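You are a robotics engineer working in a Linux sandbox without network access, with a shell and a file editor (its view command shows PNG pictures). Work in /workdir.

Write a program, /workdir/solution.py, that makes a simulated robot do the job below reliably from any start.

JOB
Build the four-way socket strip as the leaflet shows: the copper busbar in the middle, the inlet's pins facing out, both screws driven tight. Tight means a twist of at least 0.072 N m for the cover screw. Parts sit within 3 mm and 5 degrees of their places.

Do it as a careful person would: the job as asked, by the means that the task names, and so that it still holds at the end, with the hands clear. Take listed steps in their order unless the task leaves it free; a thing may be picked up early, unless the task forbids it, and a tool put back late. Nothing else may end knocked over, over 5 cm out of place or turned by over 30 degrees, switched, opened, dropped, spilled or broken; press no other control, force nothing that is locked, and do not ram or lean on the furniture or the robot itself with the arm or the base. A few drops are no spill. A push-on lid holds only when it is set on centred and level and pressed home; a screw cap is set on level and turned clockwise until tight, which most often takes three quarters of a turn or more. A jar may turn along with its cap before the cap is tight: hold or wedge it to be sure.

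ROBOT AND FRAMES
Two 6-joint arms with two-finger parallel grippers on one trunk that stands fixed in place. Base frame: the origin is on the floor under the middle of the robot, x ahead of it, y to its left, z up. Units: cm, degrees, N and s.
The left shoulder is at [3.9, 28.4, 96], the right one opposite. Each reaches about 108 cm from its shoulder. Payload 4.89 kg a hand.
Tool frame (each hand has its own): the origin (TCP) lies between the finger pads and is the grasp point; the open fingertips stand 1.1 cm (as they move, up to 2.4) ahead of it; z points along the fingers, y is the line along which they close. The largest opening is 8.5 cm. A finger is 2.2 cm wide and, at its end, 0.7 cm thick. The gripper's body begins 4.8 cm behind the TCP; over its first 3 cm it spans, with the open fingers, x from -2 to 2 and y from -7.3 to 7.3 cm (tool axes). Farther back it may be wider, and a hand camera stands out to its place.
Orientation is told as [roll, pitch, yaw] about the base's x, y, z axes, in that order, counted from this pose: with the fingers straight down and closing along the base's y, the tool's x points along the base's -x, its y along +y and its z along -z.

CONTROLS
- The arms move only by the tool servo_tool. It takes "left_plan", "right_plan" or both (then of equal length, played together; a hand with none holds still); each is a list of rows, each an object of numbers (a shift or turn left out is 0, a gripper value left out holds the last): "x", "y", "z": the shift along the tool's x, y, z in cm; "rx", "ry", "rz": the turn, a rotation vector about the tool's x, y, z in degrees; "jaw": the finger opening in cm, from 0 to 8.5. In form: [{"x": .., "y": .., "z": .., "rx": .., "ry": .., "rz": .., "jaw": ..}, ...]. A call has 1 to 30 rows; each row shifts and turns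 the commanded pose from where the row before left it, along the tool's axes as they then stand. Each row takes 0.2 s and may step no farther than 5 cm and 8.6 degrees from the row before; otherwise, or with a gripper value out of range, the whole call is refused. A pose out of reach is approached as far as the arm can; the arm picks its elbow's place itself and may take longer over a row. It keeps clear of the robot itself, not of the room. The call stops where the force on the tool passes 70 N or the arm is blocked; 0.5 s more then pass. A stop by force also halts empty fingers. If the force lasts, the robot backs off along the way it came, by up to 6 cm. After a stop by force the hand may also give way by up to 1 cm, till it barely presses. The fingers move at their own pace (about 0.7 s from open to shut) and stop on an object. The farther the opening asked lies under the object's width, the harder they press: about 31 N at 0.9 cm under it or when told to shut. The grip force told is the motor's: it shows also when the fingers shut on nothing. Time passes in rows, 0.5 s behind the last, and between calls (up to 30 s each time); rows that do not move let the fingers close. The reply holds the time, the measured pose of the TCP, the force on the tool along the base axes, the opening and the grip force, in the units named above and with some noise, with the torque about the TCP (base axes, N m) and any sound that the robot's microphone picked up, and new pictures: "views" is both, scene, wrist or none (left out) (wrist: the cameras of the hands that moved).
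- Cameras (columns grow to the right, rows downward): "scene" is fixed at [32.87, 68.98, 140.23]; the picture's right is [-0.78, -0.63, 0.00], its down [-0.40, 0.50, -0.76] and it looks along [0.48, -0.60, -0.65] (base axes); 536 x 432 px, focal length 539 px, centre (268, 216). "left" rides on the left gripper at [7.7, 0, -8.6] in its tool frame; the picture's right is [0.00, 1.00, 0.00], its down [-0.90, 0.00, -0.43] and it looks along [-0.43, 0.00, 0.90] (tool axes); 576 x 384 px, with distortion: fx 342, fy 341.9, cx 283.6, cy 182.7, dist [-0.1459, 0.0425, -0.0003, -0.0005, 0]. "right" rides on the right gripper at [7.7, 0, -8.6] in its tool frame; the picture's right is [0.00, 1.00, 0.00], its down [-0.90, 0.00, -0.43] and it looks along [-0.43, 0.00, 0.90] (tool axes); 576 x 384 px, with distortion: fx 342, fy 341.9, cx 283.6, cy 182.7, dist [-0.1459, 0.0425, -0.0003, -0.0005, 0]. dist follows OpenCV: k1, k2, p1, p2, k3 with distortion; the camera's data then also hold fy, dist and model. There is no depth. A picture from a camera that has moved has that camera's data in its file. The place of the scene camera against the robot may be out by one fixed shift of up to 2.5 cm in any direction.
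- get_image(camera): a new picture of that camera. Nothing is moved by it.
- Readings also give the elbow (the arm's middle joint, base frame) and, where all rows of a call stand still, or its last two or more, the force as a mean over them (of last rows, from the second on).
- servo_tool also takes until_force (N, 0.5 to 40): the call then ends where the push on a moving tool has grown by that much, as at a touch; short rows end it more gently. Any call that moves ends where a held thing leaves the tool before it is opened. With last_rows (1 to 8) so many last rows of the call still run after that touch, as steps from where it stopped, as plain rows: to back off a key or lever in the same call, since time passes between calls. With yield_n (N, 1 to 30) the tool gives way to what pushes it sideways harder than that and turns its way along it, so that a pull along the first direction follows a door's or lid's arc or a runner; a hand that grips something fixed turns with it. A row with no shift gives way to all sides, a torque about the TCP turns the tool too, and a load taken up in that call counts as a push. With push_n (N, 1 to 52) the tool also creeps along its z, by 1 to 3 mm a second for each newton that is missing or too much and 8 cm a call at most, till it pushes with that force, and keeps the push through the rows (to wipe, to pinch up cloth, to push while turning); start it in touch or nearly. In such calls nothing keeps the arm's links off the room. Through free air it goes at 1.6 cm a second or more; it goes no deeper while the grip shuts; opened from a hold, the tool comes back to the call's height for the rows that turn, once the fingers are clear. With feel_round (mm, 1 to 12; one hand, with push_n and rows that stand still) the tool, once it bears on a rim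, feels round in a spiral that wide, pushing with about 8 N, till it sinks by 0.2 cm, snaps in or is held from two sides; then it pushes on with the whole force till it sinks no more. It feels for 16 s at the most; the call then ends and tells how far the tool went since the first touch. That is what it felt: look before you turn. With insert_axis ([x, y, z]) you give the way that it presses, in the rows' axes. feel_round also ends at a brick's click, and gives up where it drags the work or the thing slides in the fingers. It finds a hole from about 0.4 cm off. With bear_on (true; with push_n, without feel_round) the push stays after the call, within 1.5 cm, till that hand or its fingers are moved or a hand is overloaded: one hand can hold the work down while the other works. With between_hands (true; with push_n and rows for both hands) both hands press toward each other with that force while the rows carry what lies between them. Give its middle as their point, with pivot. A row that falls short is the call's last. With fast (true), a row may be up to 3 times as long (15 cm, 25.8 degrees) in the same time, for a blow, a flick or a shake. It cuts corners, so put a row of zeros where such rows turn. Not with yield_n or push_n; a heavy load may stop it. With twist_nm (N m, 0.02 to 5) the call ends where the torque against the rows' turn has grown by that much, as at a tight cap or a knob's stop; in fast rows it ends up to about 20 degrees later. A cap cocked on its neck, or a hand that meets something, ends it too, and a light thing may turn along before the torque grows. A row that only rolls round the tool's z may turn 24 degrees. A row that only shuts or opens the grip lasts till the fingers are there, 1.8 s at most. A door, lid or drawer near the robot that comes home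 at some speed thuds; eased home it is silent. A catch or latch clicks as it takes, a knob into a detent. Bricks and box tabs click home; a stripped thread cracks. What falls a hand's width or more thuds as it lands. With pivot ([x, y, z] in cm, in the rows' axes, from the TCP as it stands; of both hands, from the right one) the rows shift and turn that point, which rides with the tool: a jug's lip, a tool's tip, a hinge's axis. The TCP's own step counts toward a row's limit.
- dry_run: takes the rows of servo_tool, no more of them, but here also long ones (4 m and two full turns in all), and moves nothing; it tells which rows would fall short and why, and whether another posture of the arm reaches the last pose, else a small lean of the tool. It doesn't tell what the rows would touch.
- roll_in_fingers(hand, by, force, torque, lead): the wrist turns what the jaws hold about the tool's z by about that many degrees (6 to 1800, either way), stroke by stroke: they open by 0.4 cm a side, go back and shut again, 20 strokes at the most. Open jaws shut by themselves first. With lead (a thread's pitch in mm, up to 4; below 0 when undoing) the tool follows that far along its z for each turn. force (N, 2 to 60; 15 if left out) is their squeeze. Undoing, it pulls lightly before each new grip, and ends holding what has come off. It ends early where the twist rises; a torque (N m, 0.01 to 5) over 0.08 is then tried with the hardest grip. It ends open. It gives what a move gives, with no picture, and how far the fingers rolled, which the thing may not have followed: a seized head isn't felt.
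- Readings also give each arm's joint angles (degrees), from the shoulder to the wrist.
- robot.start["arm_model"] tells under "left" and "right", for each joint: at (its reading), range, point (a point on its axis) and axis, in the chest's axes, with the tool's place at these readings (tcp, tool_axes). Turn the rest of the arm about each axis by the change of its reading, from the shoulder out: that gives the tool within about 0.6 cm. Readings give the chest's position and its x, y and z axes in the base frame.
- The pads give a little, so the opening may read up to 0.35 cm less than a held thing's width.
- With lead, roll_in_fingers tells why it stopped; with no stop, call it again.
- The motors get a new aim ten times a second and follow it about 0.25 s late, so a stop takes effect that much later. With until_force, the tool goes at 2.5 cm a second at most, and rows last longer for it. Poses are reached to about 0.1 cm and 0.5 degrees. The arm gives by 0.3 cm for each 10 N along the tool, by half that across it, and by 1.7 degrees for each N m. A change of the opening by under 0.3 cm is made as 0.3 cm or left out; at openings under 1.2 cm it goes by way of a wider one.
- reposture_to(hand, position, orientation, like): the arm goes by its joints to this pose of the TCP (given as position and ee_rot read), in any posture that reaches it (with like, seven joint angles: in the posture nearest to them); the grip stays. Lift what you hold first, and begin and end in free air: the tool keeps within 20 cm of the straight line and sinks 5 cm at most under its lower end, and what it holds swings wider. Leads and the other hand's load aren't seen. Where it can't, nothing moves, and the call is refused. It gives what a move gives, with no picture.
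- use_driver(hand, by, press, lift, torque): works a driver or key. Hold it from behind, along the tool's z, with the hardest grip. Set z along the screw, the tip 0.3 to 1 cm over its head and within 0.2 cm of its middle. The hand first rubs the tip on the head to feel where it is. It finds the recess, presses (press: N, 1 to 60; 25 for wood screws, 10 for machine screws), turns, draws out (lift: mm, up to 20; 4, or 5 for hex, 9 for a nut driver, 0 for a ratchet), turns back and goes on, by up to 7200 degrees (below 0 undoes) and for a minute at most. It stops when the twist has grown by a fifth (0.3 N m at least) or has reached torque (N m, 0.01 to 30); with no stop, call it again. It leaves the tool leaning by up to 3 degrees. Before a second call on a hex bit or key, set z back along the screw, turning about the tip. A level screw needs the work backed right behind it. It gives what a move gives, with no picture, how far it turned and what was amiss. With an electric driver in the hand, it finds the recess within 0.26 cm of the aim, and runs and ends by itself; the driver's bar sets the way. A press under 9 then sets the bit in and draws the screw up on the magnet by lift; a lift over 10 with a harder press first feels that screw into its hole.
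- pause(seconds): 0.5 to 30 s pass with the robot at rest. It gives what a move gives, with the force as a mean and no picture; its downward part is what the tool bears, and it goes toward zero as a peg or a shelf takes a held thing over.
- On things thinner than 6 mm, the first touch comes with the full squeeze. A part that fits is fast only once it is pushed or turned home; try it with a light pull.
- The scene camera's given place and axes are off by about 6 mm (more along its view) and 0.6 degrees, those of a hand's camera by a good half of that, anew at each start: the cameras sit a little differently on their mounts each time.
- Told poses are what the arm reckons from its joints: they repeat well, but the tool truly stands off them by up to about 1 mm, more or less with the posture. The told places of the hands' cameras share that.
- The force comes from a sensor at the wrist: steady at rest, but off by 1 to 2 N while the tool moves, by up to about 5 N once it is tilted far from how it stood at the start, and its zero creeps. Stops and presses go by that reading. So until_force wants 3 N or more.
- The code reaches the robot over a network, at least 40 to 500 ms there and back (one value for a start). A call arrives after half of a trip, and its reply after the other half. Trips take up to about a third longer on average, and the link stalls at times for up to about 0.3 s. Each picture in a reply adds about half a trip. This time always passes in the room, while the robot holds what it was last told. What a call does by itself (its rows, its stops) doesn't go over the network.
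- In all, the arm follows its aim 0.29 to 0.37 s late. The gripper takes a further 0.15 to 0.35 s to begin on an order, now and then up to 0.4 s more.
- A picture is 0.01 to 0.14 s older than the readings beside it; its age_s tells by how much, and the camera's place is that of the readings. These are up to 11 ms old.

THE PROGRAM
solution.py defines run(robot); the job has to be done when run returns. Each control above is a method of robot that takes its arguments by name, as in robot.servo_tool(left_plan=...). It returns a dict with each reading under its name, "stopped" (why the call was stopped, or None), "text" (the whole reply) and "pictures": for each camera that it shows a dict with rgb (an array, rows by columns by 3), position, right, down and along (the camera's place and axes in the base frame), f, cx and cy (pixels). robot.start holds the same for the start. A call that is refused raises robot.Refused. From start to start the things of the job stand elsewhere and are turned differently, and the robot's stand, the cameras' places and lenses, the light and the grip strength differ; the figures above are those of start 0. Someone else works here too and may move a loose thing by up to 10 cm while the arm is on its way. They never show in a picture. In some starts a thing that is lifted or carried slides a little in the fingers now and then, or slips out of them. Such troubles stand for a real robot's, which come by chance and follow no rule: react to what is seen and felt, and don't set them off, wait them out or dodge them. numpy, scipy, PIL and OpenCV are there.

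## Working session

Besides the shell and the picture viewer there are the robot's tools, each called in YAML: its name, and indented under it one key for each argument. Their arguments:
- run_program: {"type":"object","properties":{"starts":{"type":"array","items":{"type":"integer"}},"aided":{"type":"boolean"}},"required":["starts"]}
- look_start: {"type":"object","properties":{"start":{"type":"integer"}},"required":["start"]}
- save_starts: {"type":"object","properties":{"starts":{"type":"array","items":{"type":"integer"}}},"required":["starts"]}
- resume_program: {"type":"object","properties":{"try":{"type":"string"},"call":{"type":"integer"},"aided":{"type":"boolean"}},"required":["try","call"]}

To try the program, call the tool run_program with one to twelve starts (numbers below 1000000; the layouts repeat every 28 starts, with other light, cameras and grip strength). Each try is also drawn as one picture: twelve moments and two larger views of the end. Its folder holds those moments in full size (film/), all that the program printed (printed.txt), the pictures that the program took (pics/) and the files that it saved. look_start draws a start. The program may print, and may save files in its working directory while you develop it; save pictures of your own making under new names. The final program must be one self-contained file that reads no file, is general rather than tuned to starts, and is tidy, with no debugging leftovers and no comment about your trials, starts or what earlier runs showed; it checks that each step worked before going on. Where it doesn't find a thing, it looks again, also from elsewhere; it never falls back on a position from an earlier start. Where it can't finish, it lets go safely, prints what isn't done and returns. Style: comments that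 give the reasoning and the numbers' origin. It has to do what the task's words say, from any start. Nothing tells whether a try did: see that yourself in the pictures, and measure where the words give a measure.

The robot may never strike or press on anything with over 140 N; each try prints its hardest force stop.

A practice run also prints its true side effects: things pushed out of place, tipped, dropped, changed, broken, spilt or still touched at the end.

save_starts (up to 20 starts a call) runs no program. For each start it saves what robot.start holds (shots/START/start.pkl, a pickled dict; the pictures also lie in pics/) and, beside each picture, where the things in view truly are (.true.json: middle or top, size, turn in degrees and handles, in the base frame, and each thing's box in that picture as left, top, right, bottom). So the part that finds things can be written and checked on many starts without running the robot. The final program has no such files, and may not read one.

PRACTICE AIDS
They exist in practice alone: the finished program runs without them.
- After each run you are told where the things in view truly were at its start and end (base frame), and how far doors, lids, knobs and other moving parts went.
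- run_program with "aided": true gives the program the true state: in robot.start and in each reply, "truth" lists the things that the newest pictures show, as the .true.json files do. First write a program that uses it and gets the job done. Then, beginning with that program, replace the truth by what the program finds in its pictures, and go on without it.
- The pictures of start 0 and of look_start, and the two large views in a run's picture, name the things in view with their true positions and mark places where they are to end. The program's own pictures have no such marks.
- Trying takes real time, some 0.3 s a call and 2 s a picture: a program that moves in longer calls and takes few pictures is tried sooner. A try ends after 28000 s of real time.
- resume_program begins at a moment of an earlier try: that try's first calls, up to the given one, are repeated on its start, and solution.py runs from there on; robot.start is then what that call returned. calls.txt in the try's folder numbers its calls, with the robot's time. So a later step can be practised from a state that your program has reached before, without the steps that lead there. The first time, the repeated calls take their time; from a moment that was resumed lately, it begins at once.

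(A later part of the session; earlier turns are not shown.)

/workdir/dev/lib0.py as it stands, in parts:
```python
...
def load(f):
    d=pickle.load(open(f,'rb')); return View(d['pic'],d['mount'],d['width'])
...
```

```bash
cd /workdir && cat src/90_job*
```

```text
# ---------------------------------------------------------------------------------------------
# The job
# ---------------------------------------------------------------------------------------------

# Seats in the base. Within a step of the leaflet, the parts that need the fingers beside them
# go in before their neighbours.
BUSBAR_SEATS = [(4.8, -1.4), (4.8, 1.4), (4.8, 0)]  # brass, brass, copper
SMALL_SEATS = {SURGE_BLOCK: (-12.2, 1.3), CUTOUT: (-12.2, -1.3), LENS: (-6.2, -1.7), INLET: (-15, 0), ROCKER: (-9.2, 0)}
# A screw is taken from the mat and held upright by one grasp, so the hand leans at both ends.
SCREW_TILTS = (60, 55)
SCREW_ENTRY = 0.8  # how deep it goes before the leaning fingertips meet the cover
THREAD_START = 0.75  # how much deeper its thread begins
# Places around a hole that leave no gap if the hole takes a tip within 1 of its middle. A grasp errs most along x.
PECKS = sorted(np.vstack([disc(2.8, corners=6)[:, ::-1], disc(5.4, corners=12)]), key=lambda at: length(at * (1, 1.3)))
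# For the slender things: within what distance their hole takes the tip, how far it then sinks at least,
# and what push (N) they bear on the rim without folding over in the fingers.
SLENDER = {SCREW: (0.1, 0.5, 4), DRIVER: (0.2, 0.2, 6)}
TIGHT = 0.13  # N m: well over the 0.072 asked for, and half of what turns the whole strip on the mat


def righted(tool, screw, share=1.0):
    """A leaning tool's pose after that share of a swing to upright, about the head of a screw."""
    return turned(tool, -share * yaw_and_tilt(tool)[1] * tool[:3, 1], apply(screw, SCREW_HEAD * UP))


class Seat(NamedTuple):
    holder: Thing
    local: np.ndarray  # the part's pose in its holder
    depth: float  # how much higher the part stands when it bears on the rim

    @property
    def pose(self):
        return self.holder.pose @ self.local

    def turned_like(self, part, T):
        """This seat in the one of the part's equivalent turns that is nearest to T."""
        return self._replace(local=min(part.kind.alike(self.local),
                                       key=lambda local: length(rotvec(inverse(T) @ self.holder.pose @ local))))

    def holds(self, part):
        """Is the part here, with no corner of it left up on the rim?"""
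        misses = [apply(part.pose, part.kind.hull) - apply(T, part.kind.hull) for T in part.kind.alike(self.pose)]
        play, sunk = (1, 1.5) if part.kind in SLENDER else (0.5, 0.5)  # a screw may be on its thread, or driven
        return any(length(miss[:, :2]).max() < play and -sunk < miss[:, 2].min() and miss[:, 2].max() < 0.6 * self.depth
                   for miss in misses)


class Assembly(Worker):
    def __init__(self, robot):
        super().__init__(robot)
        self.base, self.cover, self.driver, self.block = (self.bench.all(kind)[0]
                                                          for kind in (BASE, COVER, DRIVER, DRIVER_BLOCK))
        self.driving_hand = None
        stock = self.bench.all
        self.driven = dict.fromkeys(stock(SCREW), 0)  # degrees
        busbars = zip(stock(BRASS) + stock(COPPER), BUSBAR_SEATS)
        inserts = zip(stock(INSERT), ((x, 0) for x in SOCKETS))
        shutters = zip(stock(SHUTTER), stock(INSERT))
        small_parts = ((stock(kind)[0], place) for kind, place in SMALL_SEATS.items())
        self.seats = {  # in the leaflet's order
            **{part: Seat(self.base, pose((*place, POCKET_FLOOR)), 0.7) for part, place in [*busbars, *inserts]},
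            **{part: Seat(insert, pose((0, 0, RECESS_FLOOR)), 0.3) for part, insert in shutters},
            **{part: Seat(self.base, pose((*place, POCKET_FLOOR)), 0.7) for part, place in small_parts}}

    def survey(self):
        """Finds everything, and the error of each hand's camera from views of the base."""
        views = self.overview()
        self.bench.map_room(views)
        self.bench.take_stock(views)
        if self.base.lost:
            self.search_bench()
        self.bench.map_room(views)
        for hand in self.hands[::-1]:
            point = min((apply(self.base.pose, (x, 0, 1)) for x in (-8, 0, 8)), key=lambda p: length(p - hand.shoulder))
            close = self.look_round(point, 6, 21, [hand])
            calibrate(hand, BASE, self.base.pose, close)
            self.note("calibrated", hand.name, hand.mount)  # DEV
            views += close
        for thing in self.bench.stock:
            thing.lose()
        self.bench.take_stock(views)
        self.note("missing", [thing.kind.name for thing in self.bench.lost])  # DEV
        self.search_bench()
        self.bench.map_room(views)
        self.driving_hand = min(self.hands, key=lambda hand: length(hand.shoulder - self.block.middle))

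    def aim_at(self, part, seat):
        """Measures the held part and what takes it in one picture, so that the arm's errors cancel."""
        view = part.holder.look()
        self.measure_held(part, view)
        return self.confirm(seat.holder.root, [view])

    def push_in(self, part, seat):
        """Lowers the held part into its seat, and lets go."""
        hand, over = part.holder, seat.depth + 4

        def goal(height):
            return hand.within_reach(raised(seat.pose @ inverse(part.local), height))

        for _ in range(3):
            if part.kind is COVER:  # it has the parts to clear, and is held aside since it would hide the base
                over, aside = STRIP_TOP + HEADROOM, 6.5 * seat.pose[:3, 1] * np.sign(-seat.pose[0, 1])
                self.travel(hand, hand.within_reach(shifted(goal(over), aside)))
            else:
                self.travel(hand, goal(over))
            if not self.aim_at(part, seat):
                continue
            if not hand.reaches(seat.pose @ inverse(part.local), 0.6):
                break
            hand.go(goal(over))
            hand.descend(goal(seat.depth + 1.6), goal(seat.depth + 0.6))
            if part.kind is not COVER and not self.aim_at(part, seat):
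                continue
            hand.settle(goal(seat.depth + 0.6), part.kind.radius)
            self.note("settled", inverse(goal(seat.depth + 0.6)) @ hand.pose)  # DEV
            if self.feel_in(part, seat):
                if part.kind is SCREW:
                    self.onto_thread(part, seat)
                if part.kind is COVER:
                    self.rub_home(hand)
                return self.let_go(part, seat.pose)
            hand.rise(2)
        raise Setback(f"the {part.kind.name} does not go into its seat")

    def feel_in(self, part, seat):
        """Takes the held part down from right over its seat, and tells whether it has gone home."""
        hand, depth, goal = part.holder, seat.depth, seat.pose @ inverse(part.local)
        capture, entry, press = SLENDER.get(part.kind, (0, 0, 12))

        def gap():
            return hand.pose[2, 3] - goal[2, 3]

        def is_home():  # the screwdriver drops the rest of the way
            return gap() < (1 if part.kind is DRIVER else 0.6 * min(depth, 0.5))

        hand.touch(raised(goal, -0.8), press)
        self.note("touch gap", gap(), inverse(goal) @ hand.pose, hand.force)  # DEV
        if part.kind in SLENDER:  # it is lifted from place to place, since rubbing would fold it over as well
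            for at in itertools.takewhile(lambda _: gap() > depth - entry, PECKS):
                beside = shifted(goal, flat(0, 0, 0, yaw_and_tilt(goal)[0])[:3, :2] @ at * capture)
                hand.go(raised(hand.pose, 1.6), raised(beside, depth + 1.4), raised(beside, depth + 0.5), step=0.6)
                hand.touch(raised(beside, -0.8), press)
                self.note("peck", at, flat(0, 0, 0, -yaw_and_tilt(hand.pose)[0])[:3, :3] @ (hand.pose - goal)[:3, 3])  # DEV
            if gap() > depth - entry:
                return False
        if not is_home():
            hand.play([hand.pose] * 3, push_n=10, feel_round=3, insert_axis=[*map(float, -hand.pose[2, :3])])
            hand.touch(raised(hand.pose, -depth - 0.8), press)
            self.note("felt", gap(), inverse(goal) @ hand.pose, hand.force)  # DEV
        return is_home()

    def rub_home(self, hand):
        """Rubs the cover round within its play, since the edge of a hole may rest on the rocker's shoulder.

        The push is light, or it would not slip. The arm's give takes up most of the circle.
        """
        circle = disc(1, corners=16)
        way = [circle[0] / 2, *circle, circle[0], circle[0] / 2, (0, 0), (0, 0)]
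        for _ in range(2):
            hand.play([shifted(hand.pose, np.r_[at, 0]) for at in way], push_n=4)
            self.note("rubbed", hand.pose, hand.force)  # DEV

    def onto_thread(self, screw, seat):
        """Rights the hand, so that its fingertips clear the cover, and lowers the screw onto its thread.

        The head has to slip round in the pads. The screw sinks during the swing, and so presses the
        strip onto the mat instead of dragging it along.
        """
        hand = screw.holder

        def gap():
            return (apply(screw.pose, SCREW_HEAD * UP) - apply(seat.pose, SCREW_HEAD * UP))[2] + THREAD_START

        sink = gap() + 0.15
        hand.play([raised(righted(hand.pose, screw.pose, share), -sink * min(1, 1.25 * share))
                   for share in [*np.linspace(0, 1, 16)[1:], 1]])
        self.note("swung", sink, gap(), hand.force)  # DEV
        hand.touch(raised(hand.pose, -1), 5, 0.1)
        self.note("on thread", gap(), hand.force)  # DEV
        if gap() > 0.3:  # let go that high, it can spring out and jolt the parts
            raise Setback("the screw binds in its hole")

    def sits(self, part, seat, views):
        """Measures from these views how the part has come to sit, and tells whether that is as it should."""
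        if part.kind is SCREW:  # on its thread, its head is 0.45 cm above the cover, and may lean 0.2 cm aside
            head, plain = find_head(raised(seat.pose, SCREW_ENTRY), views)
            self.note("head", head, plain)  # DEV
            return plain > 0.6 and length(head[:2]) < 0.35

        def misplaced(T):
            return apply(T, part.kind.hull) - apply(seat.pose, part.kind.hull)

        shape, others = self.bench.shape_of(part), self.bench.others(part)
        fits = [fit(shape, seat.pose, views, ANY_POSE, others, doubt) for doubt in (0, 0.7)]
        T, quality = max(fits, key=lambda found: found[1] - 0.15 * min(1, length(misplaced(found[0])).max()))
        if part.kind is COVER and quality > 0.4 and np.abs(misplaced(T)[:, 2]).max() < 0.25:
            self.base.put(flat(*T[:2, 3], BENCH_TOP, yaw_of(T)))  # down all round, so the hidden base went along
        part.put(right_way_round(part.kind, T, views, others) if part.kind is INLET else T)
        self.note("inspect", part.kind.name, quality, inverse(seat.pose) @ T, seat.holds(part), *[f[1] for f in fits])  # DEV
        return quality > (0.25 if part.kind is DRIVER else 0.3) and seat.holds(part)

    def inspect(self, part, seat):
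        views = self.look_round(part.middle, 3, 18 + part.kind.radius / 3)
        if part.kind is not COVER:
            self.confirm(seat.holder.root, views)
        if not self.sits(part, seat, views):
            part.lose()
            raise Setback(f"the {part.kind.name} does not sit as it should")
        part.put(seat.pose, seat.holder)

    def fit_part(self, part, seat, tilts=UPRIGHT):
        def allows(hand, there, goal):
            """With a screw, the hand has to swing upright along the strip; across it, it would tip the strip."""
            return part.kind is not SCREW or (abs(there[:3, 1] @ self.base.pose[:3, 0]) < 0.55
                                              and hand.reaches(righted(there, goal)))

        def plan():
            return plan_grasp(self.bench, self.hands, part, part.kind.alike(seat.pose), tilts,
                              tightest=0, tilt_cost=0.02, allows=allows)

        if part.holder is not seat.holder:
            grasp = None if seat.holds(part) else self.fetch(part, plan, self.hands)
            seat = seat.turned_like(part, grasp.goal if grasp else part.pose)
            if grasp:
                self.push_in(part, seat)
            self.inspect(part, seat)

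    def check_parts(self):
        """Looks the parts over once more, and refits any that later work has jolted out of its seat."""
        views = [view for x in (-11, 0, 9) for view in self.look_round(apply(self.base.pose, (x, 0, 2)), 2, 21)]
        self.confirm(self.base, views)
        for part, seat in self.seats.items():
            if part.holder is seat.holder and part.kind not in (COPPER, BRASS):  # the inserts hold those down
                seat = seat.turned_like(part, part.pose)
                if self.sits(part, seat, views):
                    part.put(seat.pose, seat.holder)
                else:
                    part.lose()
        self.find_lost()
        for part, seat in self.seats.items():
            self.fit_part(part, seat)

    def place_base(self):
        """Shifts the base, if need be, so that the screwdriver's hand reaches both screws upright."""
        def beyond_reach(points):
            return np.maximum(length(points - self.driving_hand.shoulder[:2]).max(-1) - 88, 0)

        for _ in range(4):
            if beyond_reach(apply(self.base.pose, [(x, 0, 0) for x in SCREW_HOLES])[:, :2]) < 1:
                return
            places = self.bench.free_places(self.base, np.eye(4), yaw_of(self.base.pose) + SLIGHT_TURNS, beyond_reach)
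            if not self.move(self.base, [T for merit, T in places if merit > places[0][0] - 0.3]):
                break
        raise Setback("there is no place for the base within the screwdriver's reach")

    def fit_cover(self):
        cover, seat = self.cover, Seat(self.base, pose((0, 0, COVER_SEAT)), 0.5)
        if not seat.holds(cover):
            if apply(cover.pose, COVER.hull)[:, 2].max() > BENCH_TOP + 3.5 and cover.pose[2, 2] > 0.7:  # it is on askew
                self.fetch(cover, lambda: plan_grasp(self.bench, self.hands, cover, [raised(cover.pose, 8)]),
                           self.hands)
                self.put_aside(cover)
            self.place_base()
            self.check_parts()
        self.fit_part(cover, seat)

    def cover_gaps(self):
        """Looks how much higher than in its seat the cover's corners stand."""
        views = self.look_round(self.cover.middle, 3, 23)
        self.confirm(self.base, views)
        fits = [fit(COVER, self.cover.pose, views, ANY_POSE, self.bench.others(self.base), doubt) for doubt in (0, 0.7)]
        T, _ = max(fits, key=lambda found: found[1])
        self.note("cover gap", _, inverse(self.cover.pose) @ T, apply(T, COVER.hull)[4:, 2] - BENCH_TOP - STRIP_TOP)  # DEV
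        return (apply(T, COVER.hull) - apply(self.cover.pose, COVER.hull))[:, 2]

    def close_cover(self):
        """Sees to it that the cover is down all round, or the screws would clamp it askew.

        It rests on two posts only, so it can tip while a screw is set in, and stay up on the rocker's
        shoulder. Lifting it a little, not as far as the screws' heads, lets it come square again.
        """
        cover = self.cover
        self.fit_cover()
        self.place_base()
        for _ in range(3):
            gaps = self.cover_gaps()
            if max(np.ptp(gaps), gaps.mean()) < 0.25:  # no more than the camera's errors
                return
            grasp = plan_grasp(self.bench, self.hands, cover, [cover.pose], UPRIGHT, tightest=0)
            if grasp and self.take(cover, grasp, lift=False):
                hand = grasp.hand
                hand.go(raised(hand.pose, 0.4), step=0.2)
                hand.touch(raised(hand.pose, -1.2))
                self.rub_home(hand)
                self.let_go(cover, self.base.pose @ pose((0, 0, COVER_SEAT)), self.base)
        if self.cover_gaps().mean() > 0.45:  # with less, it may be within the 3 mm allowed
            raise Setback("the cover does not go down")

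    def drive(self, screw, seat):
        driver, hand = self.driver, self.driving_hand

        def plan():
            return plan_grasp(self.bench, [hand], driver, DRIVER.alike(raised(driver.pose, 5)), (0,))

        def goal(height):
            """The tool's pose with the tip that high over the cover, and the wrist in the middle of its range."""
            tip = raised(seat.pose, SCREW_ENTRY + height)
            return min((tip @ flat(0, 0, 0, yaw) @ inverse(driver.local) for yaw in range(0, 360, 15)),
                       key=lambda T: abs(hand.posture(T)[1]))

        def tip_height():
            return driver.pose[2, 3] - BENCH_TOP - STRIP_TOP

        self.fit_part(screw, seat, SCREW_TILTS)
        if driver.holder is not hand:
            self.put_driver_back()
            self.fetch(driver, plan, [hand])
        for _ in range(3):  # aiming anew also finds out whether the screwdriver has slid in the fingers
            self.travel(hand, goal(4))
            if not self.aim_at(driver, seat):
                continue
            hand.descend(goal(2))
            hand.touch(goal(0), 4, 0.1)
            self.note("head touched", tip_height())  # DEV
            start = goal(tip_height() + 0.7)
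            hand.go(raised(start, 1), start, step=0.5)
            hand.settle(start, 10)
            load = hand.weigh(0.5)
            # It must also be down: after its six turns, or with the tip level with the cover, not 0.5 cm higher.
            tight = self.turn_till_tight(hand, screw) and (self.driven[screw] > 5.5 * 360 or tip_height() < 0.3)
            self.draw_out(hand, load)
            if tight:
                print(f"A screw is tight: it resists {TIGHT} N m after {self.driven[screw] / 360:.1f} turns.")
                return
        screw.put(screw.pose)  # to be looked at anew
        raise Setback("the screw does not come tight")

    def turn_till_tight(self, hand, screw):
        """Tells whether the screw has come to resist with the full twist from the very start of a call."""
        for _ in range(8):  # a call makes about two turns
            reply = hand.call("use_driver", hand=hand.name, by=3600, press=10, lift=4, torque=TIGHT)
            self.note("drove", reply["turned"], self.driver.pose[2, 3] - BENCH_TOP - STRIP_TOP, hand.opening)  # DEV
            self.driven[screw] += reply["turned"]
            if hand.opening < 1:
                raise Setback("the screwdriver has slipped out of the fingers")
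            grown = "twist" in (reply["stopped"] or "")
            if reply["stopped"] and (not grown or reply["turned"] < 12):
                return grown
        return False

    def draw_out(self, hand, load):
        """Lifts the screwdriver off a screw; `load` is what the hand bears with it alone.

        The bit may stick in the recess and take the strip's end along, which weighs 3.5 N. So it is
        lifted just clear, and given time to come loose.
        """
        down = hand.pose
        for _ in range(3):
            hand.go(raised(down, 0.8), step=0.4)
            if any(hand.weigh(1.5) < load + 2.4 for _ in range(4)):  # the sensor reads 1 N more after a move up
                self.note("drawn out", load, hand.force)  # DEV
                return hand.rise(3)
            hand.touch(down, 8)
        raise Setback("the screwdriver sticks in the screw")

    def put_driver_back(self):
        seat = Seat(self.block, pose((0, 0, BLOCK_FLOOR)), BLOCK_TOP - BLOCK_FLOOR)
        hand = self.driver.holder
        if isinstance(hand, Hand):
            local = min((seat.local @ flat(0, 0, 0, yaw) for yaw in range(0, 360, 15)),
                        key=lambda T: abs(hand.posture(self.block.pose @ T @ inverse(self.driver.local))[1]))
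            seat = seat._replace(local=local)
            self.push_in(self.driver, seat)
            self.inspect(self.driver, seat)
        elif not self.driver.holder:
            self.fit_part(self.driver, seat, (45, 55, -45, -55))

    def tidy_up(self):
        self.put_driver_back()
        block, home = self.block, self.block.first_taken_at
        for _ in range(3):
            if home is None or length((block.pose - home)[:2, 3]) < 2.5:
                return
            # It is square, and was never turned by as much as an eighth of a turn.
            yaw = yaw_of(block.pose) + wrap(yaw_of(home) - yaw_of(block.pose), 90)
            self.move(block, [flat(*home[:3, 3] - short * X, yaw + turn)
                              for turn in (0, -10, 10) for short in (0, 1.5)])
        raise Setback("the screwdriver's block cannot be put back")

    def steps(self):
        """What is to be done and how, in the leaflet's order."""
        screws = [(screw, Seat(self.base, pose((x, 0, STRIP_TOP - SCREW_ENTRY)), SCREW_ENTRY))
                  for screw, x in zip(self.bench.all(SCREW), SCREW_HOLES)]
        return [("finding the parts", self.survey),
                *((f"fitting the {part.kind.name}", functools.partial(self.fit_part, part, seat))
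                  for part, seat in self.seats.items()),
                ("fitting the cover", self.fit_cover),
                *(("setting a screw in", functools.partial(self.fit_part, *screw, SCREW_TILTS)) for screw in screws),
                ("closing the cover", self.close_cover),
                *(("driving a screw", functools.partial(self.drive, *screw)) for screw in screws),
                ("putting the screwdriver back", self.tidy_up)]

    def free_hands(self):
        """Backs out of whatever went wrong and puts down what the hands still hold."""
        for hand in self.hands:
            if hand.is_out and hand.pose[2, 3] < BENCH_TOP + 25:
                hand.rise(5)
            for thing in [thing for thing in self.bench.stock if thing.holder is hand]:
                hand.set_jaw(0)
                if hand.opening > 0.08 and thing is self.driver:
                    with contextlib.suppress(Setback):
                        self.put_driver_back()
                    if thing.holder is not hand:
                        continue
                    hand.rise(5)
                    hand.set_jaw(0)
                if hand.opening > 0.08:
                    self.put_aside(thing)
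                thing.lose()

    def attempt(self, name, step):
        """Carries a step out, with a few fresh starts. Returns the last setback if it never worked."""
        last, self.vain_searches = None, 0
        for _ in range(15):
            try:
                if last:
                    self.free_hands()
                    self.find_lost()
                step()
                return None
            except (Setback, ValueError) as setback:  # the latter comes of pictures that show no edge to fit
                self.note("SETBACK", setback if isinstance(setback, Setback) else __import__("traceback").format_exc())  # DEV
                print(f"Setback in {name}: {setback}")
                last = setback
                if self.vain_searches > 2:
                    break
        return last

    def work(self):
        steps = self.steps()
        for number, (name, step) in enumerate(steps):
            setback = self.attempt(name, step)
            if setback:
                print(f"Giving up, since {setback}. Not done: {', '.join(name for name, _ in steps[number:])}.")
                break
        else:
            print("The strip is built, and the screwdriver is back in its block.")
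        for finish in [self.free_hands] + [functools.partial(self.travel, hand, hand.park) for hand in self.hands]:
            try:
                finish()
            except Setback as setback:
                print(f"The hands are not clear, since {setback}.")


def run(robot):
    Assembly(robot).work()
```

```bash
cd /workdir && cat src/80_worker* src/50_hands*
```

```text
# ---------------------------------------------------------------------------------------------
# Looking, taking and setting down
# ---------------------------------------------------------------------------------------------

EASY_REACH = 84  # from a shoulder, over the bench; upright fingers reach 90, and leaning ones 106
SLIGHT_TURNS = np.array([0, -12, 12, -24, 24])
GLANCING = (-12, -20, -28)  # tilts at which the camera looks across the bench rather than down on it
HEADROOM = 3.0  # under what is carried: it may slide down in the fingers by the length that they hold
MEETING_PLACE = (68, 0, BENCH_TOP + 14)  # of the hands: between them, and well inside the bench's edge


class Worker:
    """What the two hands can do on the bench. One works at a time, while the other is parked."""

    def __init__(self, robot):
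        self.robot, self.bench = robot, Bench()
        self.hands = [Hand(robot, "left"), Hand(robot, "right")]
        self.vain_searches = 0

    def travel(self, hand, goal, jaw=None):
        """Takes the hand from a pose above the things to another, as low as there is room."""
        for other in self.hands:
            if other is not hand and other.is_out and goal is not hand.park and not self.bench.carried_by(other):
                self.travel(other, other.park)
        load = self.bench.carried_by(hand)
        obstacles, start = self.bench.obstacles(*self.hands), hand.pose
        carried = np.vstack([np.empty((0, 3))] + [apply(inverse(start) @ t.pose, t.kind.points[::3]) for t in load])
        (yaw, tilt), (end_yaw, end_tilt) = yaw_and_tilt(start), yaw_and_tilt(goal)
        short = wrap(end_yaw - yaw)
        turns = short, short - math.copysign(360, short)
        for height, turn in itertools.product(BENCH_TOP + np.arange(8, 44, 4), turns):
            stations = np.array([[*start[:3, 3], yaw, tilt], [*start[:2, 3], max(start[2, 3], height), yaw, tilt],
                                 [*goal[:2, 3], max(goal[2, 3], height), yaw + turn, end_tilt],
                                 [*goal[:3, 3], yaw + turn, end_tilt]])
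            legs = []
            for a, b in zip(stations, stations[1:]):
                count = math.ceil(max(length((b - a)[:3]) / 3.2, length((b - a)[3:]) / 6.5))
                legs.append([hand.within_reach(tool_pose(s[:3], *s[3:])) for s in np.linspace(a, b, count + 1)[1:]])
            rolls = [hand.posture(T)[1] for T in [start] + sum(legs, [])]
            limit = max(hand.ROLL_LIMIT, abs(rolls[0])) + 3
            if (np.abs(np.diff(rolls, append=rolls[-1])) < 90).all() and max(map(abs, rolls)) < limit and all(
                    obstacles.admit(hand, T, opening, 1.5, 1.0) and obstacles.clear_of(apply(T, carried), 1.5, HEADROOM)
                    for T in legs[1] for opening in {hand.opening, jaw or hand.opening}):
                hand.go(*sum(legs, [])[:-1], goal, step=4.5, jaw=jaw)
                return
        raise Setback("there is no free way for the hand")

    def viewpoints(self, hand, point, distance, tilts):
        """Poses from which the hand's camera looks at a point."""
        obstacles = self.bench.obstacles()
        for yaw, tilt in itertools.product(range(-180, 180, 30), tilts):
            T = tool_pose((0, 0, 0), yaw, tilt)
            T = shifted(T, point - apply(T @ hand.mount, distance * UP))
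            if hand.reaches(T, 2) and obstacles.admit(hand, T, 8.5, 1.5, 2.5):
                yield T

    def look_round(self, point, count, distance, hands=None, tilts=(0, -20, 20, 40)):
        """Views of a point from sides as different as can be reached."""
        for distance in distance + np.arange(0, 30, 5):
            choices = [([*self.viewpoints(hand, point, distance, tilts)], hand) for hand in hands or self.hands]
            poses, hand = max(choices, key=lambda found: len(found[0]) + 5 * found[1].is_out)
            if len(poses) >= 2 * count:
                break
        chosen = []
        for _ in range(min(count, len(poses))):
            chosen.append(max(poses, key=lambda T: min([length(rotvec(inverse(T) @ other)) for other in chosen] + [100])
                              - 0.1 * length(rotvec(inverse(T) @ hand.pose))))
        chosen.sort(key=lambda T: hand.posture(T)[1] * (1 if hand.posture(hand.pose)[1] < 0 else -1))
        views = []
        for T in chosen:
            self.travel(hand, T, jaw=8.5)
            views.append(hand.look())
        return views

    def overview(self, aside=0):
        """Views of the whole bench from 30 cm above it, four from each hand."""
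        views = []
        for hand in self.hands:
            outer, inner = (36, 10) if hand.side > 0 else (-44, -16)
            for x, y, tilt in ((61, outer, 0), (61, inner, 0), (81, inner, -6), (81, outer, -6)):
                T = tool_pose((x - abs(aside) / 3, y + aside, BENCH_TOP + 30), -aside, tilt)
                self.travel(hand, hand.within_reach(T), jaw=8.5)
                views.append(hand.look())
        return views

    def look_for(self, things, least):
        """Seeks each thing from close by, around the place where it was last."""
        for thing in things:
            thing.lose()
            middle = np.r_[np.clip(thing.middle[:2], *WORK_AREA.T), BENCH_TOP]
            views = self.look_round(middle, 3, 22 + thing.kind.radius / 2)
            self.bench.review(views)
            area = middle[:2, None] + np.array([-1, 1]) * (STRAYING + 3 + thing.kind.radius)
            self.bench.take_stock(views, area, least, fallen=True)
            self.note("looked for", thing.kind.name, least, thing.lost or (_f(thing.quality), _f(thing.pose)), [t.kind.name for t in self.bench.lost])  # DEV

    def search_bench(self):
        """Seeks the lost things all over the bench, from other places each time."""
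        for aside in (0, 10, -10):
            sought = self.bench.lost
            if sought:
                self.bench.take_stock(self.overview(aside), fallen=True)
                self.look_for([thing for thing in sought if not thing.lost], 0.3)
        self.bench.stock = [thing for thing in self.bench.stock  # the job can be done without those two
                            if not (thing.lost and thing.kind in (RACK, SCREW_BLOCK))]
        if self.bench.lost:
            self.vain_searches += 1
            raise Setback(f"the {self.bench.lost[0].kind.name} is nowhere to be seen")

    def find_lost(self):
        self.look_for(self.bench.lost, 0.42)
        self.search_bench()

    def confirm(self, thing, views):
        """Corrects a thing's pose by these views, and tells whether it still is about where it was."""
        kind, before, others = thing.kind, thing.pose, self.bench.others(thing)
        start = right_way_round(kind, before, views, others)
        fits = [fit(self.bench.shape_of(thing), start, views, ON_BENCH, others, doubt) for doubt in (0, 0.7)]
        T, quality = max(fits, key=lambda found: found[1] - 0.1 * length((found[0] - start)[:3, 3]))
        self.note("confirm", kind.name, quality, inverse(before) @ T, *[f[1] for f in fits])  # DEV
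        if quality < 0.3:
            thing.lose()
            raise Setback(f"the {kind.name} is no longer where it was")
        if kind is LENS and T[2, 2] > 0.9:  # it is round, so its yaw means nothing
            T = T @ flat(0, 0, 0, yaw_of(before) - yaw_of(T))
        thing.put(right_way_round(kind, T, views, others))
        return length((T - before)[:3, 3]) < 0.8 and length(rotvec(inverse(before) @ thing.pose)) < 12

    def is_right_side_up(self, thing):
        """Looks for the ribs of a shutter that has been handled, and so may have tumbled; notes if they are under it.

        Should neither of its sides ever show any, the first one is taken for its top after all.
        """
        if thing.kind is not SHUTTER or thing.first_taken_at is None or thing.times_turned_over == 4:
            return True
        views = self.look_round(thing.middle, 4, 17, tilts=GLANCING)
        if not self.confirm(thing, views):
            return False
        self.note("ribs", *[f"{rib_contrast(thing.pose, view, self.bench.others(thing)):.4f}" for view in views], *[apply(inverse(thing.pose), view.camera[:3, 3]) for view in views])  # DEV
        # Ribs drop out of a single view where they run along its pixel rows, hence the mean.
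        if np.mean([rib_contrast(thing.pose, view, self.bench.others(thing)) for view in views]) > 0.006:
            return True
        thing.put(SHUTTER.upside_down(thing.pose))
        thing.times_turned_over += 1
        return False

    def take(self, thing, grasp, lift=True):
        """Picks a thing up, unless a last look shows it elsewhere. Tells whether it did."""
        hand = grasp.hand
        self.travel(hand, hand.within_reach(raised(thing.pose @ grasp.tool, 7)), jaw=grasp.opening)
        if not self.confirm(thing.root, [hand.look()]):
            return False
        target = thing.pose @ grasp.tool
        on_mat = apply(target, hand_points(round(grasp.width, 1)))[:, 2].min() < BENCH_TOP + 0.1
        thing.missed_with.append(target)  # until it proves good
        hand.go(raised(target, 4.5))
        hand.lower(target, *((0.3, 0.1) if on_mat else (0, 0.2)))
        if hand.pose[2, 3] > target[2, 3] + 0.25:
            thing.root.lose()
            raise Setback(f"the fingers met something on the way to the {thing.kind.name}")
        hand.grip()
        if thing.first_taken_at is None:
            thing.first_taken_at = thing.pose
        # The jaws centre and square the thing; its other offsets stay as they were on the bench.
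        miss = target[:3, :3].T @ ((target - hand.pose)[:3, 3] * (1, 1, not on_mat))
        thing.put(hand.pose @ pose(miss * (1, 0, 1)) @ grasp.held, hand)
        self.note("gripped", thing.kind.name, hand.opening, grasp.width, inverse(hand.pose) @ target)  # DEV
        if lift:
            hand.rise(9 if thing.kind is DRIVER else 4.5)
        if not max(0.08, grasp.width - 0.35) < hand.opening < grasp.width + 0.6:
            raise Setback(f"the {thing.kind.name} is not in the jaws as it should be")
        thing.missed_with.clear()
        return True

    def fetch(self, thing, plan, hands):
        """Gets a thing into one of these hands with a grasp made by `plan`, moving it first if none suits."""
        for _ in range(7):
            grasp = plan()
            self.note("plan", thing.kind.name, grasp)  # DEV
            if not grasp:
                self.bring_near(thing.root, plan, hands)
            elif self.is_right_side_up(thing) and self.take(thing, grasp):
                return grasp
        raise Setback(f"the {thing.kind.name} could not be taken")

    def measure_held(self, thing, view):
        """Finds how a thing sits in the jaws. A slide down can be allowed for, but no other shift."""
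        hand = thing.holder
        pads = hand.pose @ hand.pads
        T, quality = fit_in_jaws(thing.kind, thing.pose, view, self.bench.others(thing), pads)
        self.note("held", thing.kind.name, quality, inverse(pads) @ T @ inverse(thing.pose) @ pads)  # DEV
        across = (apply(T, thing.kind.middle) - thing.middle) @ pads[:3, :2]
        if quality < 0.28 or (length(across) > 0.22 and thing.kind is not DRIVER):
            raise Setback(f"the {thing.kind.name} has shifted in the fingers")
        thing.put(T, hand)

    def let_go(self, thing, T, holder=None):
        hand = thing.holder
        hand.set_jaw(hand.opening + RELEASE)
        thing.put(T, holder)
        hand.rise(7)

    def set_down(self, thing, goal):
        hand, target = thing.holder, goal @ inverse(thing.local)
        self.travel(hand, hand.within_reach(raised(target, 4.5)))
        hand.lower(target, 0.8)
        self.note("set down", hand.pose[2, 3] - target[2, 3])  # DEV
        self.let_go(thing, goal)

    def open_places(self, thing, rest, hands, suits=lambda T: True):
        """Places for a thing with room around it, within easy reach of these hands if possible."""
        def beyond_reach(points):
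            return 0.5 * sum(np.maximum(length(points.mean(2) - hand.shoulder[:2]) - EASY_REACH, 0) for hand in hands)

        yaws = yaw_of(thing.pose) + SLIGHT_TURNS if thing.kind in LOADED else range(0, 360, 30)
        places = []
        for enough in (3.5, 8, 14):  # a leaning hand needs room for its whole length
            places += [T for _, T in self.bench.free_places(thing, rest, yaws, beyond_reach, enough) if suits(T)]
            if len(places) > (0 if thing.kind in LOADED else 3):
                break
        return places if thing.kind in LOADED else [alike for T in places for alike in thing.kind.alike(T)]

    def put_aside(self, thing):
        """Sets a held thing down on the bench in any way that it can lie; failing that, leaning toward one."""
        hand, obstacles = thing.holder, self.bench.obstacles(thing)
        for lean, rest in itertools.product((0, 30, -30), thing.kind.rests):
            for goal in self.open_places(thing, rest, [hand]):
                goal = turned(goal, lean * (goal @ inverse(thing.local))[:3, 1], apply(goal, thing.kind.middle))
                goal = raised(goal, BENCH_TOP - apply(goal, thing.kind.hull)[:, 2].min())
                there = goal @ inverse(thing.local)
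                if (hand.can_work_at(there)
                        and obstacles.admit(hand, raised(there, 0.5), hand.opening + RELEASE, 0.3, 0)):
                    return self.set_down(thing, goal)
        raise Setback(f"there is no place to put the {thing.kind.name} down")

    def can_slide(self, thing, grasp):
        obstacles = self.bench.obstacles(thing)
        return thing.kind in LOADED and all(
            obstacles.clear_of(apply(T, thing.kind.points), 0.3, 0)
            and obstacles.admit(grasp.hand, T @ inverse(grasp.held), grasp.width, 0.3, 0.12)
            for T in on_the_way(thing.pose, grasp.goal, 20))

    def move(self, thing, goals):
        """Takes a thing to one of these poses on the bench; tells whether any grasp allows that."""
        for skews in ((0,), SKEWS) if goals else ():
            grasp = plan_grasp(self.bench, self.hands, thing, goals, ANY_TILT, skews)
            if not grasp:
                continue
            slides = self.can_slide(thing, grasp)
            tips_over = angle_between(thing.pose[2, :3], grasp.goal[2, :3]) > 30
            self.note("move", thing.kind.name, grasp, slides)  # DEV
            if not self.take(thing, grasp, lift=not slides):
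                return True
            if slides:
                grasp.hand.go(grasp.goal @ inverse(thing.local), step=0.8)
                self.let_go(thing, grasp.goal)
            else:
                self.set_down(thing, grasp.goal)
            if tips_over:
                self.look_for([thing], 0.3)
                self.search_bench()
            return True
        return False

    def meeting(self, thing, taker):
        """Where a long thing, held by its side, can be taken by its top: the hands lean toward each other.
< truncated lines 269-289 >
...d for hand in self.hands if hand is not giver)
        for last_try in (False, True):
            giving, grip, width = self.meeting(thing, taker)
            self.travel(giver, giving)
            self.travel(taker, thing.pose @ grip @ pose((0, 0, -14)), jaw=min(width + 3, 8.5))
            try:
                taker.back_off(-9)
                views = [taker.look()]
                spread = 0.3, 0.1, 0.3, 0.1, 8, 0.1  # it may have shifted and swung between the pads
                T, quality = fit(kind, thing.pose, views, spread, (), 0.7, giver.pose @ giver.pads)
                self.note("offered", quality, inverse(thing.pose) @ T, len(kind.marks) and mark_contrast(kind, T, views, ()))  # DEV
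                thing.put(T if quality > 0.3 else thing.pose, giver)
                if len(kind.marks) and mark_contrast(kind, thing.pose, views, ()) < 0.25 and not last_try:
                    thing.put(kind.upside_down(thing.pose), giver)  # that was its underside
                    continue
                taker.go(thing.pose @ grip, step=0.6)
                taker.grip()
                if taker.opening > 0.08:
                    thing.put(thing.pose, taker)
                    return giver.set_jaw(giver.opening + 2)
            finally:
                (taker if thing.holder is giver else giver).back_off(14)
        raise Setback(f"the other hand missed the {kind.name}")

    def stand_up(self, thing):
        """Stands a thing that is too long for the jaws up from its side; tells whether any grasp allows that."""
        grasp = plan_grasp(self.bench, self.hands, thing, [raised(thing.pose, 8)], UPRIGHT)
        if grasp and self.take(thing, grasp):
            self.hand_over(thing)
            self.put_aside(thing)
            self.look_for([thing], 0.3)
            self.search_bench()
        return grasp is not None

    def hooks(self, cover, thing, pull):
        """Poses of the hollow cover with its closed end behind a thing, from which it can be pulled that far."""
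        out = min(((thing.middle - hand.shoulder)[:2] for hand in self.hands), key=length)
        with_it, without_it = self.bench.obstacles(cover), self.bench.obstacles(cover, thing)
        for turn in (0, -15, 15, -30, 30, -45, 45):
            heading = flat(*thing.middle[:2], BENCH_TOP, math.degrees(math.atan2(out[1], out[0])) + turn)
            behind = apply(inverse(heading) @ thing.pose, thing.kind.hull)[:, 0].max() + 1
            for height in (0, 0.8, 1.5):  # the cover slopes by 15 degrees, so that only this end is low
                hook = heading @ pose((behind, 0, height), 15 * Y) @ pose(-COVER.hull[:, 0].max() * X)
                edges = apply(hook, COVER.points)
                if with_it.clear_of(edges, 0.3, 0) and all(without_it.clear_of(edges - way * heading[:3, 0], 0.3, 0)
                                                           for way in range(pull + 1)):
                    yield hook
                    break

    def rake_in(self, thing):
        """Draws a thing that is out of reach nearer with the cover; tells whether there is a way to."""
        def back(hook):
            return -unit(hook[:3, 0] * (1, 1, 0))

        def allows(hand, there, hook):
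            return all(obstacles.admit(hand, shifted(there, way * back(hook)), 6, 0.3, 1) for way in range(pull, 0, -4))

        cover = self.bench.all(COVER)[0]
        pull = next((pull for pull in (14, 10, 6) if [*self.hooks(cover, thing, pull)]), 0)
        if cover.holder or thing is cover or not pull:
            return False
        hooks, obstacles = [*self.hooks(cover, thing, pull)], self.bench.obstacles(cover, thing)
        plan = functools.partial(plan_grasp, self.bench, self.hands, cover, hooks, allows=allows)
        hand, *_, hook = self.fetch(cover, plan, self.hands)
        self.travel(hand, shifted(hook @ inverse(cover.local), 7 * UP + 3 * back(hook)))
        self.measure_held(cover, hand.look())
        hooked = hook @ inverse(cover.local)
        hand.descend(raised(hooked, 4.5), hooked)
        self.note("hooked", inverse(hooked) @ hand.pose, hand.force, pull)  # DEV
        hand.go(shifted(hooked, pull * back(hook)), step=0.8)
        thing.put(shifted(thing.pose, pull * back(hook)))
        hand.rise(7)
        self.put_aside(cover)
        self.look_for([thing], 0.3)
        self.search_bench()
        return True

    def make_room(self, thing):
        """Moves a neighbour out of the fingers' way, unless it is one of the fixtures; tells whether it did."""
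        outline = KDTree(apply(thing.pose, thing.kind.points)[:, :2])
        gaps = {other: outline.query(apply(other.pose, other.kind.points)[:, :2])[0].min()
                for other in self.bench.things
                if not (other is thing or other.holder or other.kind in (RACK, SCREW_BLOCK, DRIVER_BLOCK))}
        return any(self.move(other, self.open_places(other, other.kind.rests[0], self.hands))
                   for other in sorted(gaps, key=gaps.get) if gaps[other] < 3)

    def bring_near(self, thing, plan, hands):
        """Moves a thing that is too far, hemmed in or tipped over to where `plan` finds a grasp.

        Failing that, it is turned onto a side, from which it may be stood up, or at least brought nearer.
        """
        def suits(goal):
            before = thing.pose
            thing.put(goal)
            grasp = plan()
            thing.put(before)
            return grasp is not None

        if thing.kind in (COPPER, BRASS, COVER) and abs(thing.pose[2, 2]) < 0.5 and self.stand_up(thing):
            return
        usual, *tipped = thing.kind.rests
        # A shutter is so thin that, laid down from its side, it is still in the air as the fingertips meet the mat.
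        short = 0.7 if thing.kind is SHUTTER and abs(thing.pose[2, 2]) < 0.5 else 0
        if not (self.move(thing, [raised(T, short) for T in self.open_places(thing, usual, hands, suits)])
                or any(self.move(thing, self.open_places(thing, rest, hands)) for rest in tipped or [usual])
                or self.rake_in(thing) or self.make_room(thing)):
            thing.lose()
            raise Setback(f"no hand can take the {thing.kind.name} where it lies")


# ---------------------------------------------------------------------------------------------
# The hands
# ---------------------------------------------------------------------------------------------


class Setback(Exception):
    """A step went wrong; looking again and trying anew may mend it."""


def tool_pose(point, yaw, tilt=0.0):
    """Fingers that close level, leaning about that line; a positive tilt lifts the camera."""
    return flat(*point, yaw) @ pose(turn=(0, tilt, 0)) @ FINGERS_DOWN


def yaw_and_tilt(T):
    return math.degrees(math.atan2(-T[0, 1], T[1, 1])), math.degrees(math.atan2(T[2, 0], -T[2, 2]))


def hand_boxes(opening):
    """The whole hand in its tool frame: fingers, body, housing, the box on that, and the camera."""
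    return finger_boxes(opening) + [(oblong(4, 14.8), -9.5, -4.7), (oblong(8, 8), -20, -9.5),
                                    (oblong(2.6, 4, -4.3), -11.8, -8), (oblong(4, 4.6, 8), -11.3, -8)]


@functools.cache
def hand_points(opening):
    """Points all over the hand's skin, closer together toward the fingertips."""
    points = []
    for outline, back, front in hand_boxes(opening):
        spacing = 0.3 if front > 0 else 0.6 if front > -4 else 1.2
        (x0, y0), (x1, y1) = outline.min(0), outline.max(0)
        lines = [np.linspace(a, b, 2 + int((b - a) / spacing)) for a, b in ((x0, x1), (y0, y1), (back, front))]
        block = np.stack(np.meshgrid(*lines, indexing="ij"), -1)
        skin = np.ones(block.shape[:3], bool)
        skin[1:-1, 1:-1, 1:-1] = False
        points.append(block[skin])
    return np.vstack(points)


class Hand:
    """One arm with its gripper and camera. Link lengths and the wrist's range are the arm model's."""

    UPPER_ARM, FOREARM = 42.5, 39.2
    ROLL_LIMIT = 170  # the last joint turns 175 degrees either way

    def __init__(self, robot, name):
        self.robot, self.name, self.side = robot, name, 1 if name == "left" else -1
        self.shoulder = np.array([6.0, 42.0 * self.side, 96.0])
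        self.park = tool_pose((42, 48 * self.side, 106), 0)
        self.pads = np.eye(4)  # in the tool's frame: where they last gripped, with the axes that were level then
        self.note(robot.start)
        camera = robot.start["pictures"][name]
        self.mount = inverse(self.pose) @ framed(camera["right"], camera["down"], camera["along"], camera["position"])

    def note(self, reply):
        self.pose = pose(reply[f"{self.name}_position"])
        self.pose[:3, :3] = Rotation.from_euler("xyz", reply[f"{self.name}_ee_rot"], degrees=True).as_matrix()
        self.pose = self.pose @ FINGERS_DOWN
        self.opening = reply[f"{self.name}_grip_width"]
        self.force = np.array(reply[f"{self.name}_force"])
        return reply

    def call(self, control, **arguments):
        try:
            return self.note(getattr(self.robot, control)(**arguments))
        except self.robot.Refused as refusal:
            raise Setback(str(refusal)) from refusal

    @property
    def is_out(self):
        return length(self.pose[:3, 3] - self.park[:3, 3]) > 5

    def posture(self, T):
        """For a tool pose: how much farther the arm could stretch, the last joint's angle, and the
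        middles of the wrist's three joints."""
        last = T[:3, 3] - 24.2 * T[:3, 2]
        out = (last - self.shoulder)[:2]
        bearing = math.atan2(out[1], out[0]) + self.side * math.asin(min(1, 13.4 / length(out)))
        normal = np.array([-math.sin(bearing), math.cos(bearing), 0])  # of the plane in which the arm bends
        (x, y, z), (nx, ny, _) = T[:3, 2], normal
        axis = unit((-z * ny, z * nx, x * ny - y * nx))  # at right angles to the tool's z and to that normal
        middle = last - 10 * axis
        first = middle + 13.4 * self.side * normal
        roll = math.degrees(math.atan2(axis @ T[:3, 1], -axis @ T[:3, 0]))
        return self.UPPER_ARM + self.FOREARM - length(first - self.shoulder), roll, np.array([last, middle, first])

    def links(self, T):
        """For a tool pose: points along the middle of the wrist and of the forearm, with the elbow up."""
        last, middle, first = self.posture(T)[2]
        back, span = unit(self.shoulder - first), length(self.shoulder - first)
        along = min(self.FOREARM, (self.FOREARM ** 2 + span ** 2 - self.UPPER_ARM ** 2) / (2 * span))
        elbow = first + along * back + math.sqrt(max(0, self.FOREARM ** 2 - along ** 2)) * unit(UP - back[2] * back)
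        return np.vstack([last, np.linspace(middle, first, 3), np.linspace(first, elbow, 7)[1:]])

    def reaches(self, T, spare=0.8):
        slack, roll, _ = self.posture(T)
        return spare < slack < 55 and abs(roll) < self.ROLL_LIMIT - 3 * spare

    def can_work_at(self, T):
        """Is it in reach, with the jaws level and the wrist well above the bench?"""
        return abs(T[2, 1]) < 0.3 and abs(yaw_and_tilt(T)[1]) < 62 and self.reaches(T)

    def within_reach(self, T):
        """T, drawn level toward the shoulder as far as need be."""
        for _ in range(4):
            T = shifted(T, max(0, 0.6 - self.posture(T)[0]) * unit((self.shoulder - T[:3, 3]) * (1, 1, 0)))
        return T

    def play(self, poses, jaw=None, views="none", **options):
        """Goes through the poses. Only a touch that was asked for may stop it."""
        for first in range(0, len(poses), 30):
            chunk = poses[first:first + 30]
            steps = [inverse(a) @ b for a, b in zip([self.pose] + chunk, chunk)]
            rows = [dict(zip(("x", "y", "z", "rx", "ry", "rz"), map(float, np.r_[step[:3, 3], rotvec(step)])))
                    for step in steps]
            if jaw is not None and first == 0:
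                rows[0]["jaw"] = float(np.clip(jaw, 0, 8.5))
            reply = self.call("servo_tool", **{f"{self.name}_plan": rows}, views=views, **options)
            if reply["stopped"]:
                if not options or "left the tool" in reply["stopped"]:
                    raise Setback(reply["stopped"])
                break
        return reply

    def go(self, *goals, step=2.0, **options):
        """Goes in straight lines; the last row stands still, so that the pose is read at rest."""
        poses = [self.pose]
        for goal in goals:
            way = inverse(poses[-1]) @ goal
            count = max(1, math.ceil(length(way[:3, 3]) / step), math.ceil(length(rotvec(way)) / 8))
            poses += on_the_way(poses[-1], goal, count)
        return self.play(poses[1:] + poses[-1:], **options)

    def touch(self, goal, force=5.0, step=0.08):
        """Goes toward the goal until something resists, and tells whether something did."""
        return bool(self.go(goal, step=step, until_force=force)["stopped"])

    def lower(self, goal, beyond, step=0.1):
        """Goes down to the goal and a little beyond, slowly at the end, unless something resists."""
        return self.touch(raised(goal, 1.0), 8, 0.5) or self.touch(raised(goal, -beyond), 5, step)

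    def descend(self, *goals):
        """Goes down a way that should be free, and backs off if it is not."""
        if self.go(*goals, step=0.5, until_force=8)["stopped"]:
            self.rise(2)
            raise Setback("the hand met something on its way down")

    def rise(self, by):
        self.go(raised(self.pose, 0.6 * by), self.within_reach(raised(self.pose, by)), step=0.9)

    def settle(self, goal, radius):
        """Brings the tool over the goal to within 0.3 mm, and points `radius` from it nearly as well.

        The joints stick on short moves, so every correction comes down afresh from 1 cm above,
        and since each arrival scatters, later corrections are averaged with the earlier ones.
        """
        for trial in range(1, 6):
            shift, turn = goal[:3, 3] - self.pose[:3, 3], rotvec(goal @ inverse(self.pose))
            if length(shift[:2]) < 0.03 and abs(shift[2]) < 0.2 and length(turn) < min(0.35, 3 / radius):
                return
            share = 1 / max(1, trial - 1)
            target = shifted(turned(self.pose, turn * share, self.pose[:3, 3]), shift * share)
            self.descend(raised(target, 1), target)

    def weigh(self, seconds):
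        """The downward force on the tool, as a mean over that time at rest."""
        self.call("pause", seconds=seconds)
        return -self.force[2]

    def set_jaw(self, opening):
        self.play([self.pose], jaw=opening)

    def grip(self):
        self.set_jaw(0)
        self.pads = pose((0, 0, tip_reach(self.opening) - 0.5), (0, yaw_and_tilt(self.pose)[1], 0))

    def back_off(self, by):
        self.go(self.pose @ pose((0, 0, -by)))

    def look(self):
        return View(self.play([self.pose], views="wrist")["pictures"][self.name], self)
```

```bash
cd /workdir && ls runs/077_start228/pics | sed -n '/^6[3-9]/p' | grep png | tr '\n' ' '; ls runs/077_start228; cat dev/tidy.py; cat tools_montage.py
```

```text
630_right.png 632_right.png 645_right.png 652_right.png 655_right.png 669_right.png 671_right.png 673_right.png 675_right.png 678_right.png 685_right.png 695_right.png 697_right.png 699_right.png calls.txt
film
film.png
pics
printed.txt
solution.py
exec(open('/workdir/dev/off.py').read())
import os,re
class Run:
    def __init__(s,run,base):
        s.d=f'/workdir/runs/{run}/pics/'; s.names=sorted((int(f.split('_')[0]),f.split('_')[1][:-4]) for f in os.listdir(s.d) if f.endswith('.png') and not f.startswith('000'))
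        s.H={}
        for h in ('left','right'):
            H=s.H[h]=FH(h)
            st=json.load(open(s.d+f'000_{h}.json')) if os.path.exists(s.d+f'000_{h}.json') else None
        vs=[s.view(n) for n,_ in s.names[8:20]]
        for h in ('right','left'): calibrate(s.H[h],BASE,base,[v for v in vs if v.hand.name==h])
    def view(s,n,opening=8.5):
        h=dict(s.names)[n]; p=json.load(open(s.d+f'{n:03d}_{h}.json')); p['rgb']=cv2.imread(s.d+f'{n:03d}_{h}.png')[:,:,::-1].copy()
        s.H[h].opening=opening; return s.H[h].view(p)
    def first_drive(s): return next(int(l.split()[0]) for l in open(s.d+'../calls.txt') if 'use_driver' in l)
RUNS={200:('066',72,-17.7,-91,72.0,-17.8,-92),201:('067',70.7,-13.5,-121,70.5,-13.5,-121),202:('067',81.4,-1.5,-92,81.4,-1.6,-92),203:('067',77.2,-9.3,-90,77.2,-9.3,-91),204:('067',74.2,-.3,-54,74.1,-.4,-54),205:('067',74.6,-8.1,-92,74.6,-7.1,-94),206:('067',69.9,-11.6,89,70,-11.5,89),207:('067',75.3,-7.5,-91,75.3,-7.9,-91),208:('067',75.8,-7,-90,76.2,-7.1,-90),209:('067',70,-2,-53,70.1,-2,-54)}
def open_run(s): r=RUNS[s]; return Run(f'{r[0]}_start{s}',flat(r[1],r[2],74,r[3]))
import sys, cv2, numpy as np
def montage(files, cols, out, scale=1.0):
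    ims=[cv2.imread(f) if isinstance(f,str) else f for f in files]
    ims=[cv2.resize(i,None,fx=scale,fy=scale,interpolation=cv2.INTER_CUBIC) for i in ims]
    h=max(i.shape[0] for i in ims); w=max(i.shape[1] for i in ims)
    rows=(len(ims)+cols-1)//cols
    M=np.zeros((rows*h,cols*w,3),np.uint8)
    for k,i in enumerate(ims):
        M[(k//cols)*h:(k//cols)*h+i.shape[0],(k%cols)*w:(k%cols)*w+i.shape[1]]=i
    cv2.imwrite(out,M)
if __name__=='__main__':
    montage(sys.argv[4:],int(sys.argv[2]),sys.argv[1],float(sys.argv[3]))
```

```bash
cd /workdir && P=runs/077_start228/pics; python3 tools_montage.py tmp/m228a.png 3 1.0 $P/645_right.png $P/652_right.png $P/655_right.png $P/669_right.png $P/671_right.png $P/673_right.png $P/675_right.png $P/678_right.png $P/685_right.png; ls $P | sed -n '/^7[0-2]/p' | grep png | tr '\n' ' '; cat $P/685_right.json; python3 - <<'E'
import os
P='/workdir/runs/077_start228/pics'
import json
for f in sorted(os.listdir(P)):
    if f.endswith('.json') and 620<=int(f[:3])<=720:
        d=json.load(open(P+'/'+f)); print(f,[round(x,1) for x in d['position']],[round(x,2) for x in d['along']], d.get('time_s'))
E
```

```text
701_right.png 703_right.png 705_right.png 709_left.png 711_left.png 713_left.png 715_left.png 718_right.png 720_right.png 722_right.png 724_right.png 727_left.png 729_left.png {"position": [68.53, -43.09, 92.74], "right": [-0.9482, 0.3176, 0.006], "down": [0.2563, 0.7538, 0.605], "along": [0.1876, 0.5753, -0.7962], "f": 342.0, "cx": 283.6, "cy": 182.7, "fy": 341.9, "dist": [-0.1459, 0.0425, -0.0003, -0.0005, 0], "model": "radial", "age_s": 0.043}620_right.json [77.3, -20.7, 95.0] [-0.22, 0.37, -0.9] None
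622_right.json [61.7, -11.4, 95.1] [0.43, 0.0, -0.9] None
624_right.json [77.6, -2.6, 95.1] [-0.22, -0.37, -0.9] None
626_right.json [76.8, -4.3, 94.5] [-0.22, -0.37, -0.9] None
628_right.json [63.6, -11.6, 94.5] [0.44, 0.0, -0.9] None
630_right.json [76.5, -19.3, 94.5] [-0.22, 0.37, -0.9] None
632_right.json [74.0, -38.0, 92.1] [0.33, -0.27, -0.9] None
645_right.json [61.0, -26.0, 94.5] [-0.0, 0.49, -0.87] None
652_right.json [68.2, -20.7, 89.0] [0.24, -0.78, -0.58] None
655_right.json [68.3, -20.5, 85.6] [0.23, -0.78, -0.58] None
669_right.json [67.1, -34.0, 96.9] [0.22, 0.13, -0.97] None
671_right.json [67.0, -21.9, 95.0] [0.21, -0.38, -0.9] None
673_right.json [66.4, -40.1, 95.0] [0.22, 0.37, -0.9] None
675_right.json [71.6, -28.0, 98.4] [0.11, -0.48, -0.87] None
678_right.json [72.2, -28.1, 98.5] [0.04, -0.49, -0.87] None
685_right.json [68.5, -43.1, 92.7] [0.19, 0.58, -0.8] None
695_right.json [83.4, 1.4, 95.5] [-0.35, -0.62, -0.7] None
697_right.json [60.8, -37.2, 95.6] [0.36, 0.61, -0.71] None
699_right.json [65.6, -14.3, 104.2] [0.21, -0.13, -0.97] None
701_right.json [69.2, -43.3, 96.7] [0.12, -0.22, -0.97] None
703_right.json [57.2, -56.5, 90.2] [0.62, 0.36, -0.7] None
705_right.json [86.9, -39.8, 90.2] [-0.62, -0.36, -0.7] None
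709_left.json [53.4, 36.0, 112.6] [0.43, 0.0, -0.9] None
711_left.json [53.3, 10.1, 112.7] [0.43, -0.01, -0.9] None
713_left.json [72.4, 10.1, 111.8] [0.52, 0.0, -0.85] None
715_left.json [72.3, 36.0, 111.8] [0.52, 0.0, -0.85] None
718_right.json [53.3, -44.2, 112.6] [0.43, -0.0, -0.9] None
720_right.json [53.3, -16.1, 112.5] [0.43, -0.0, -0.9] None
```

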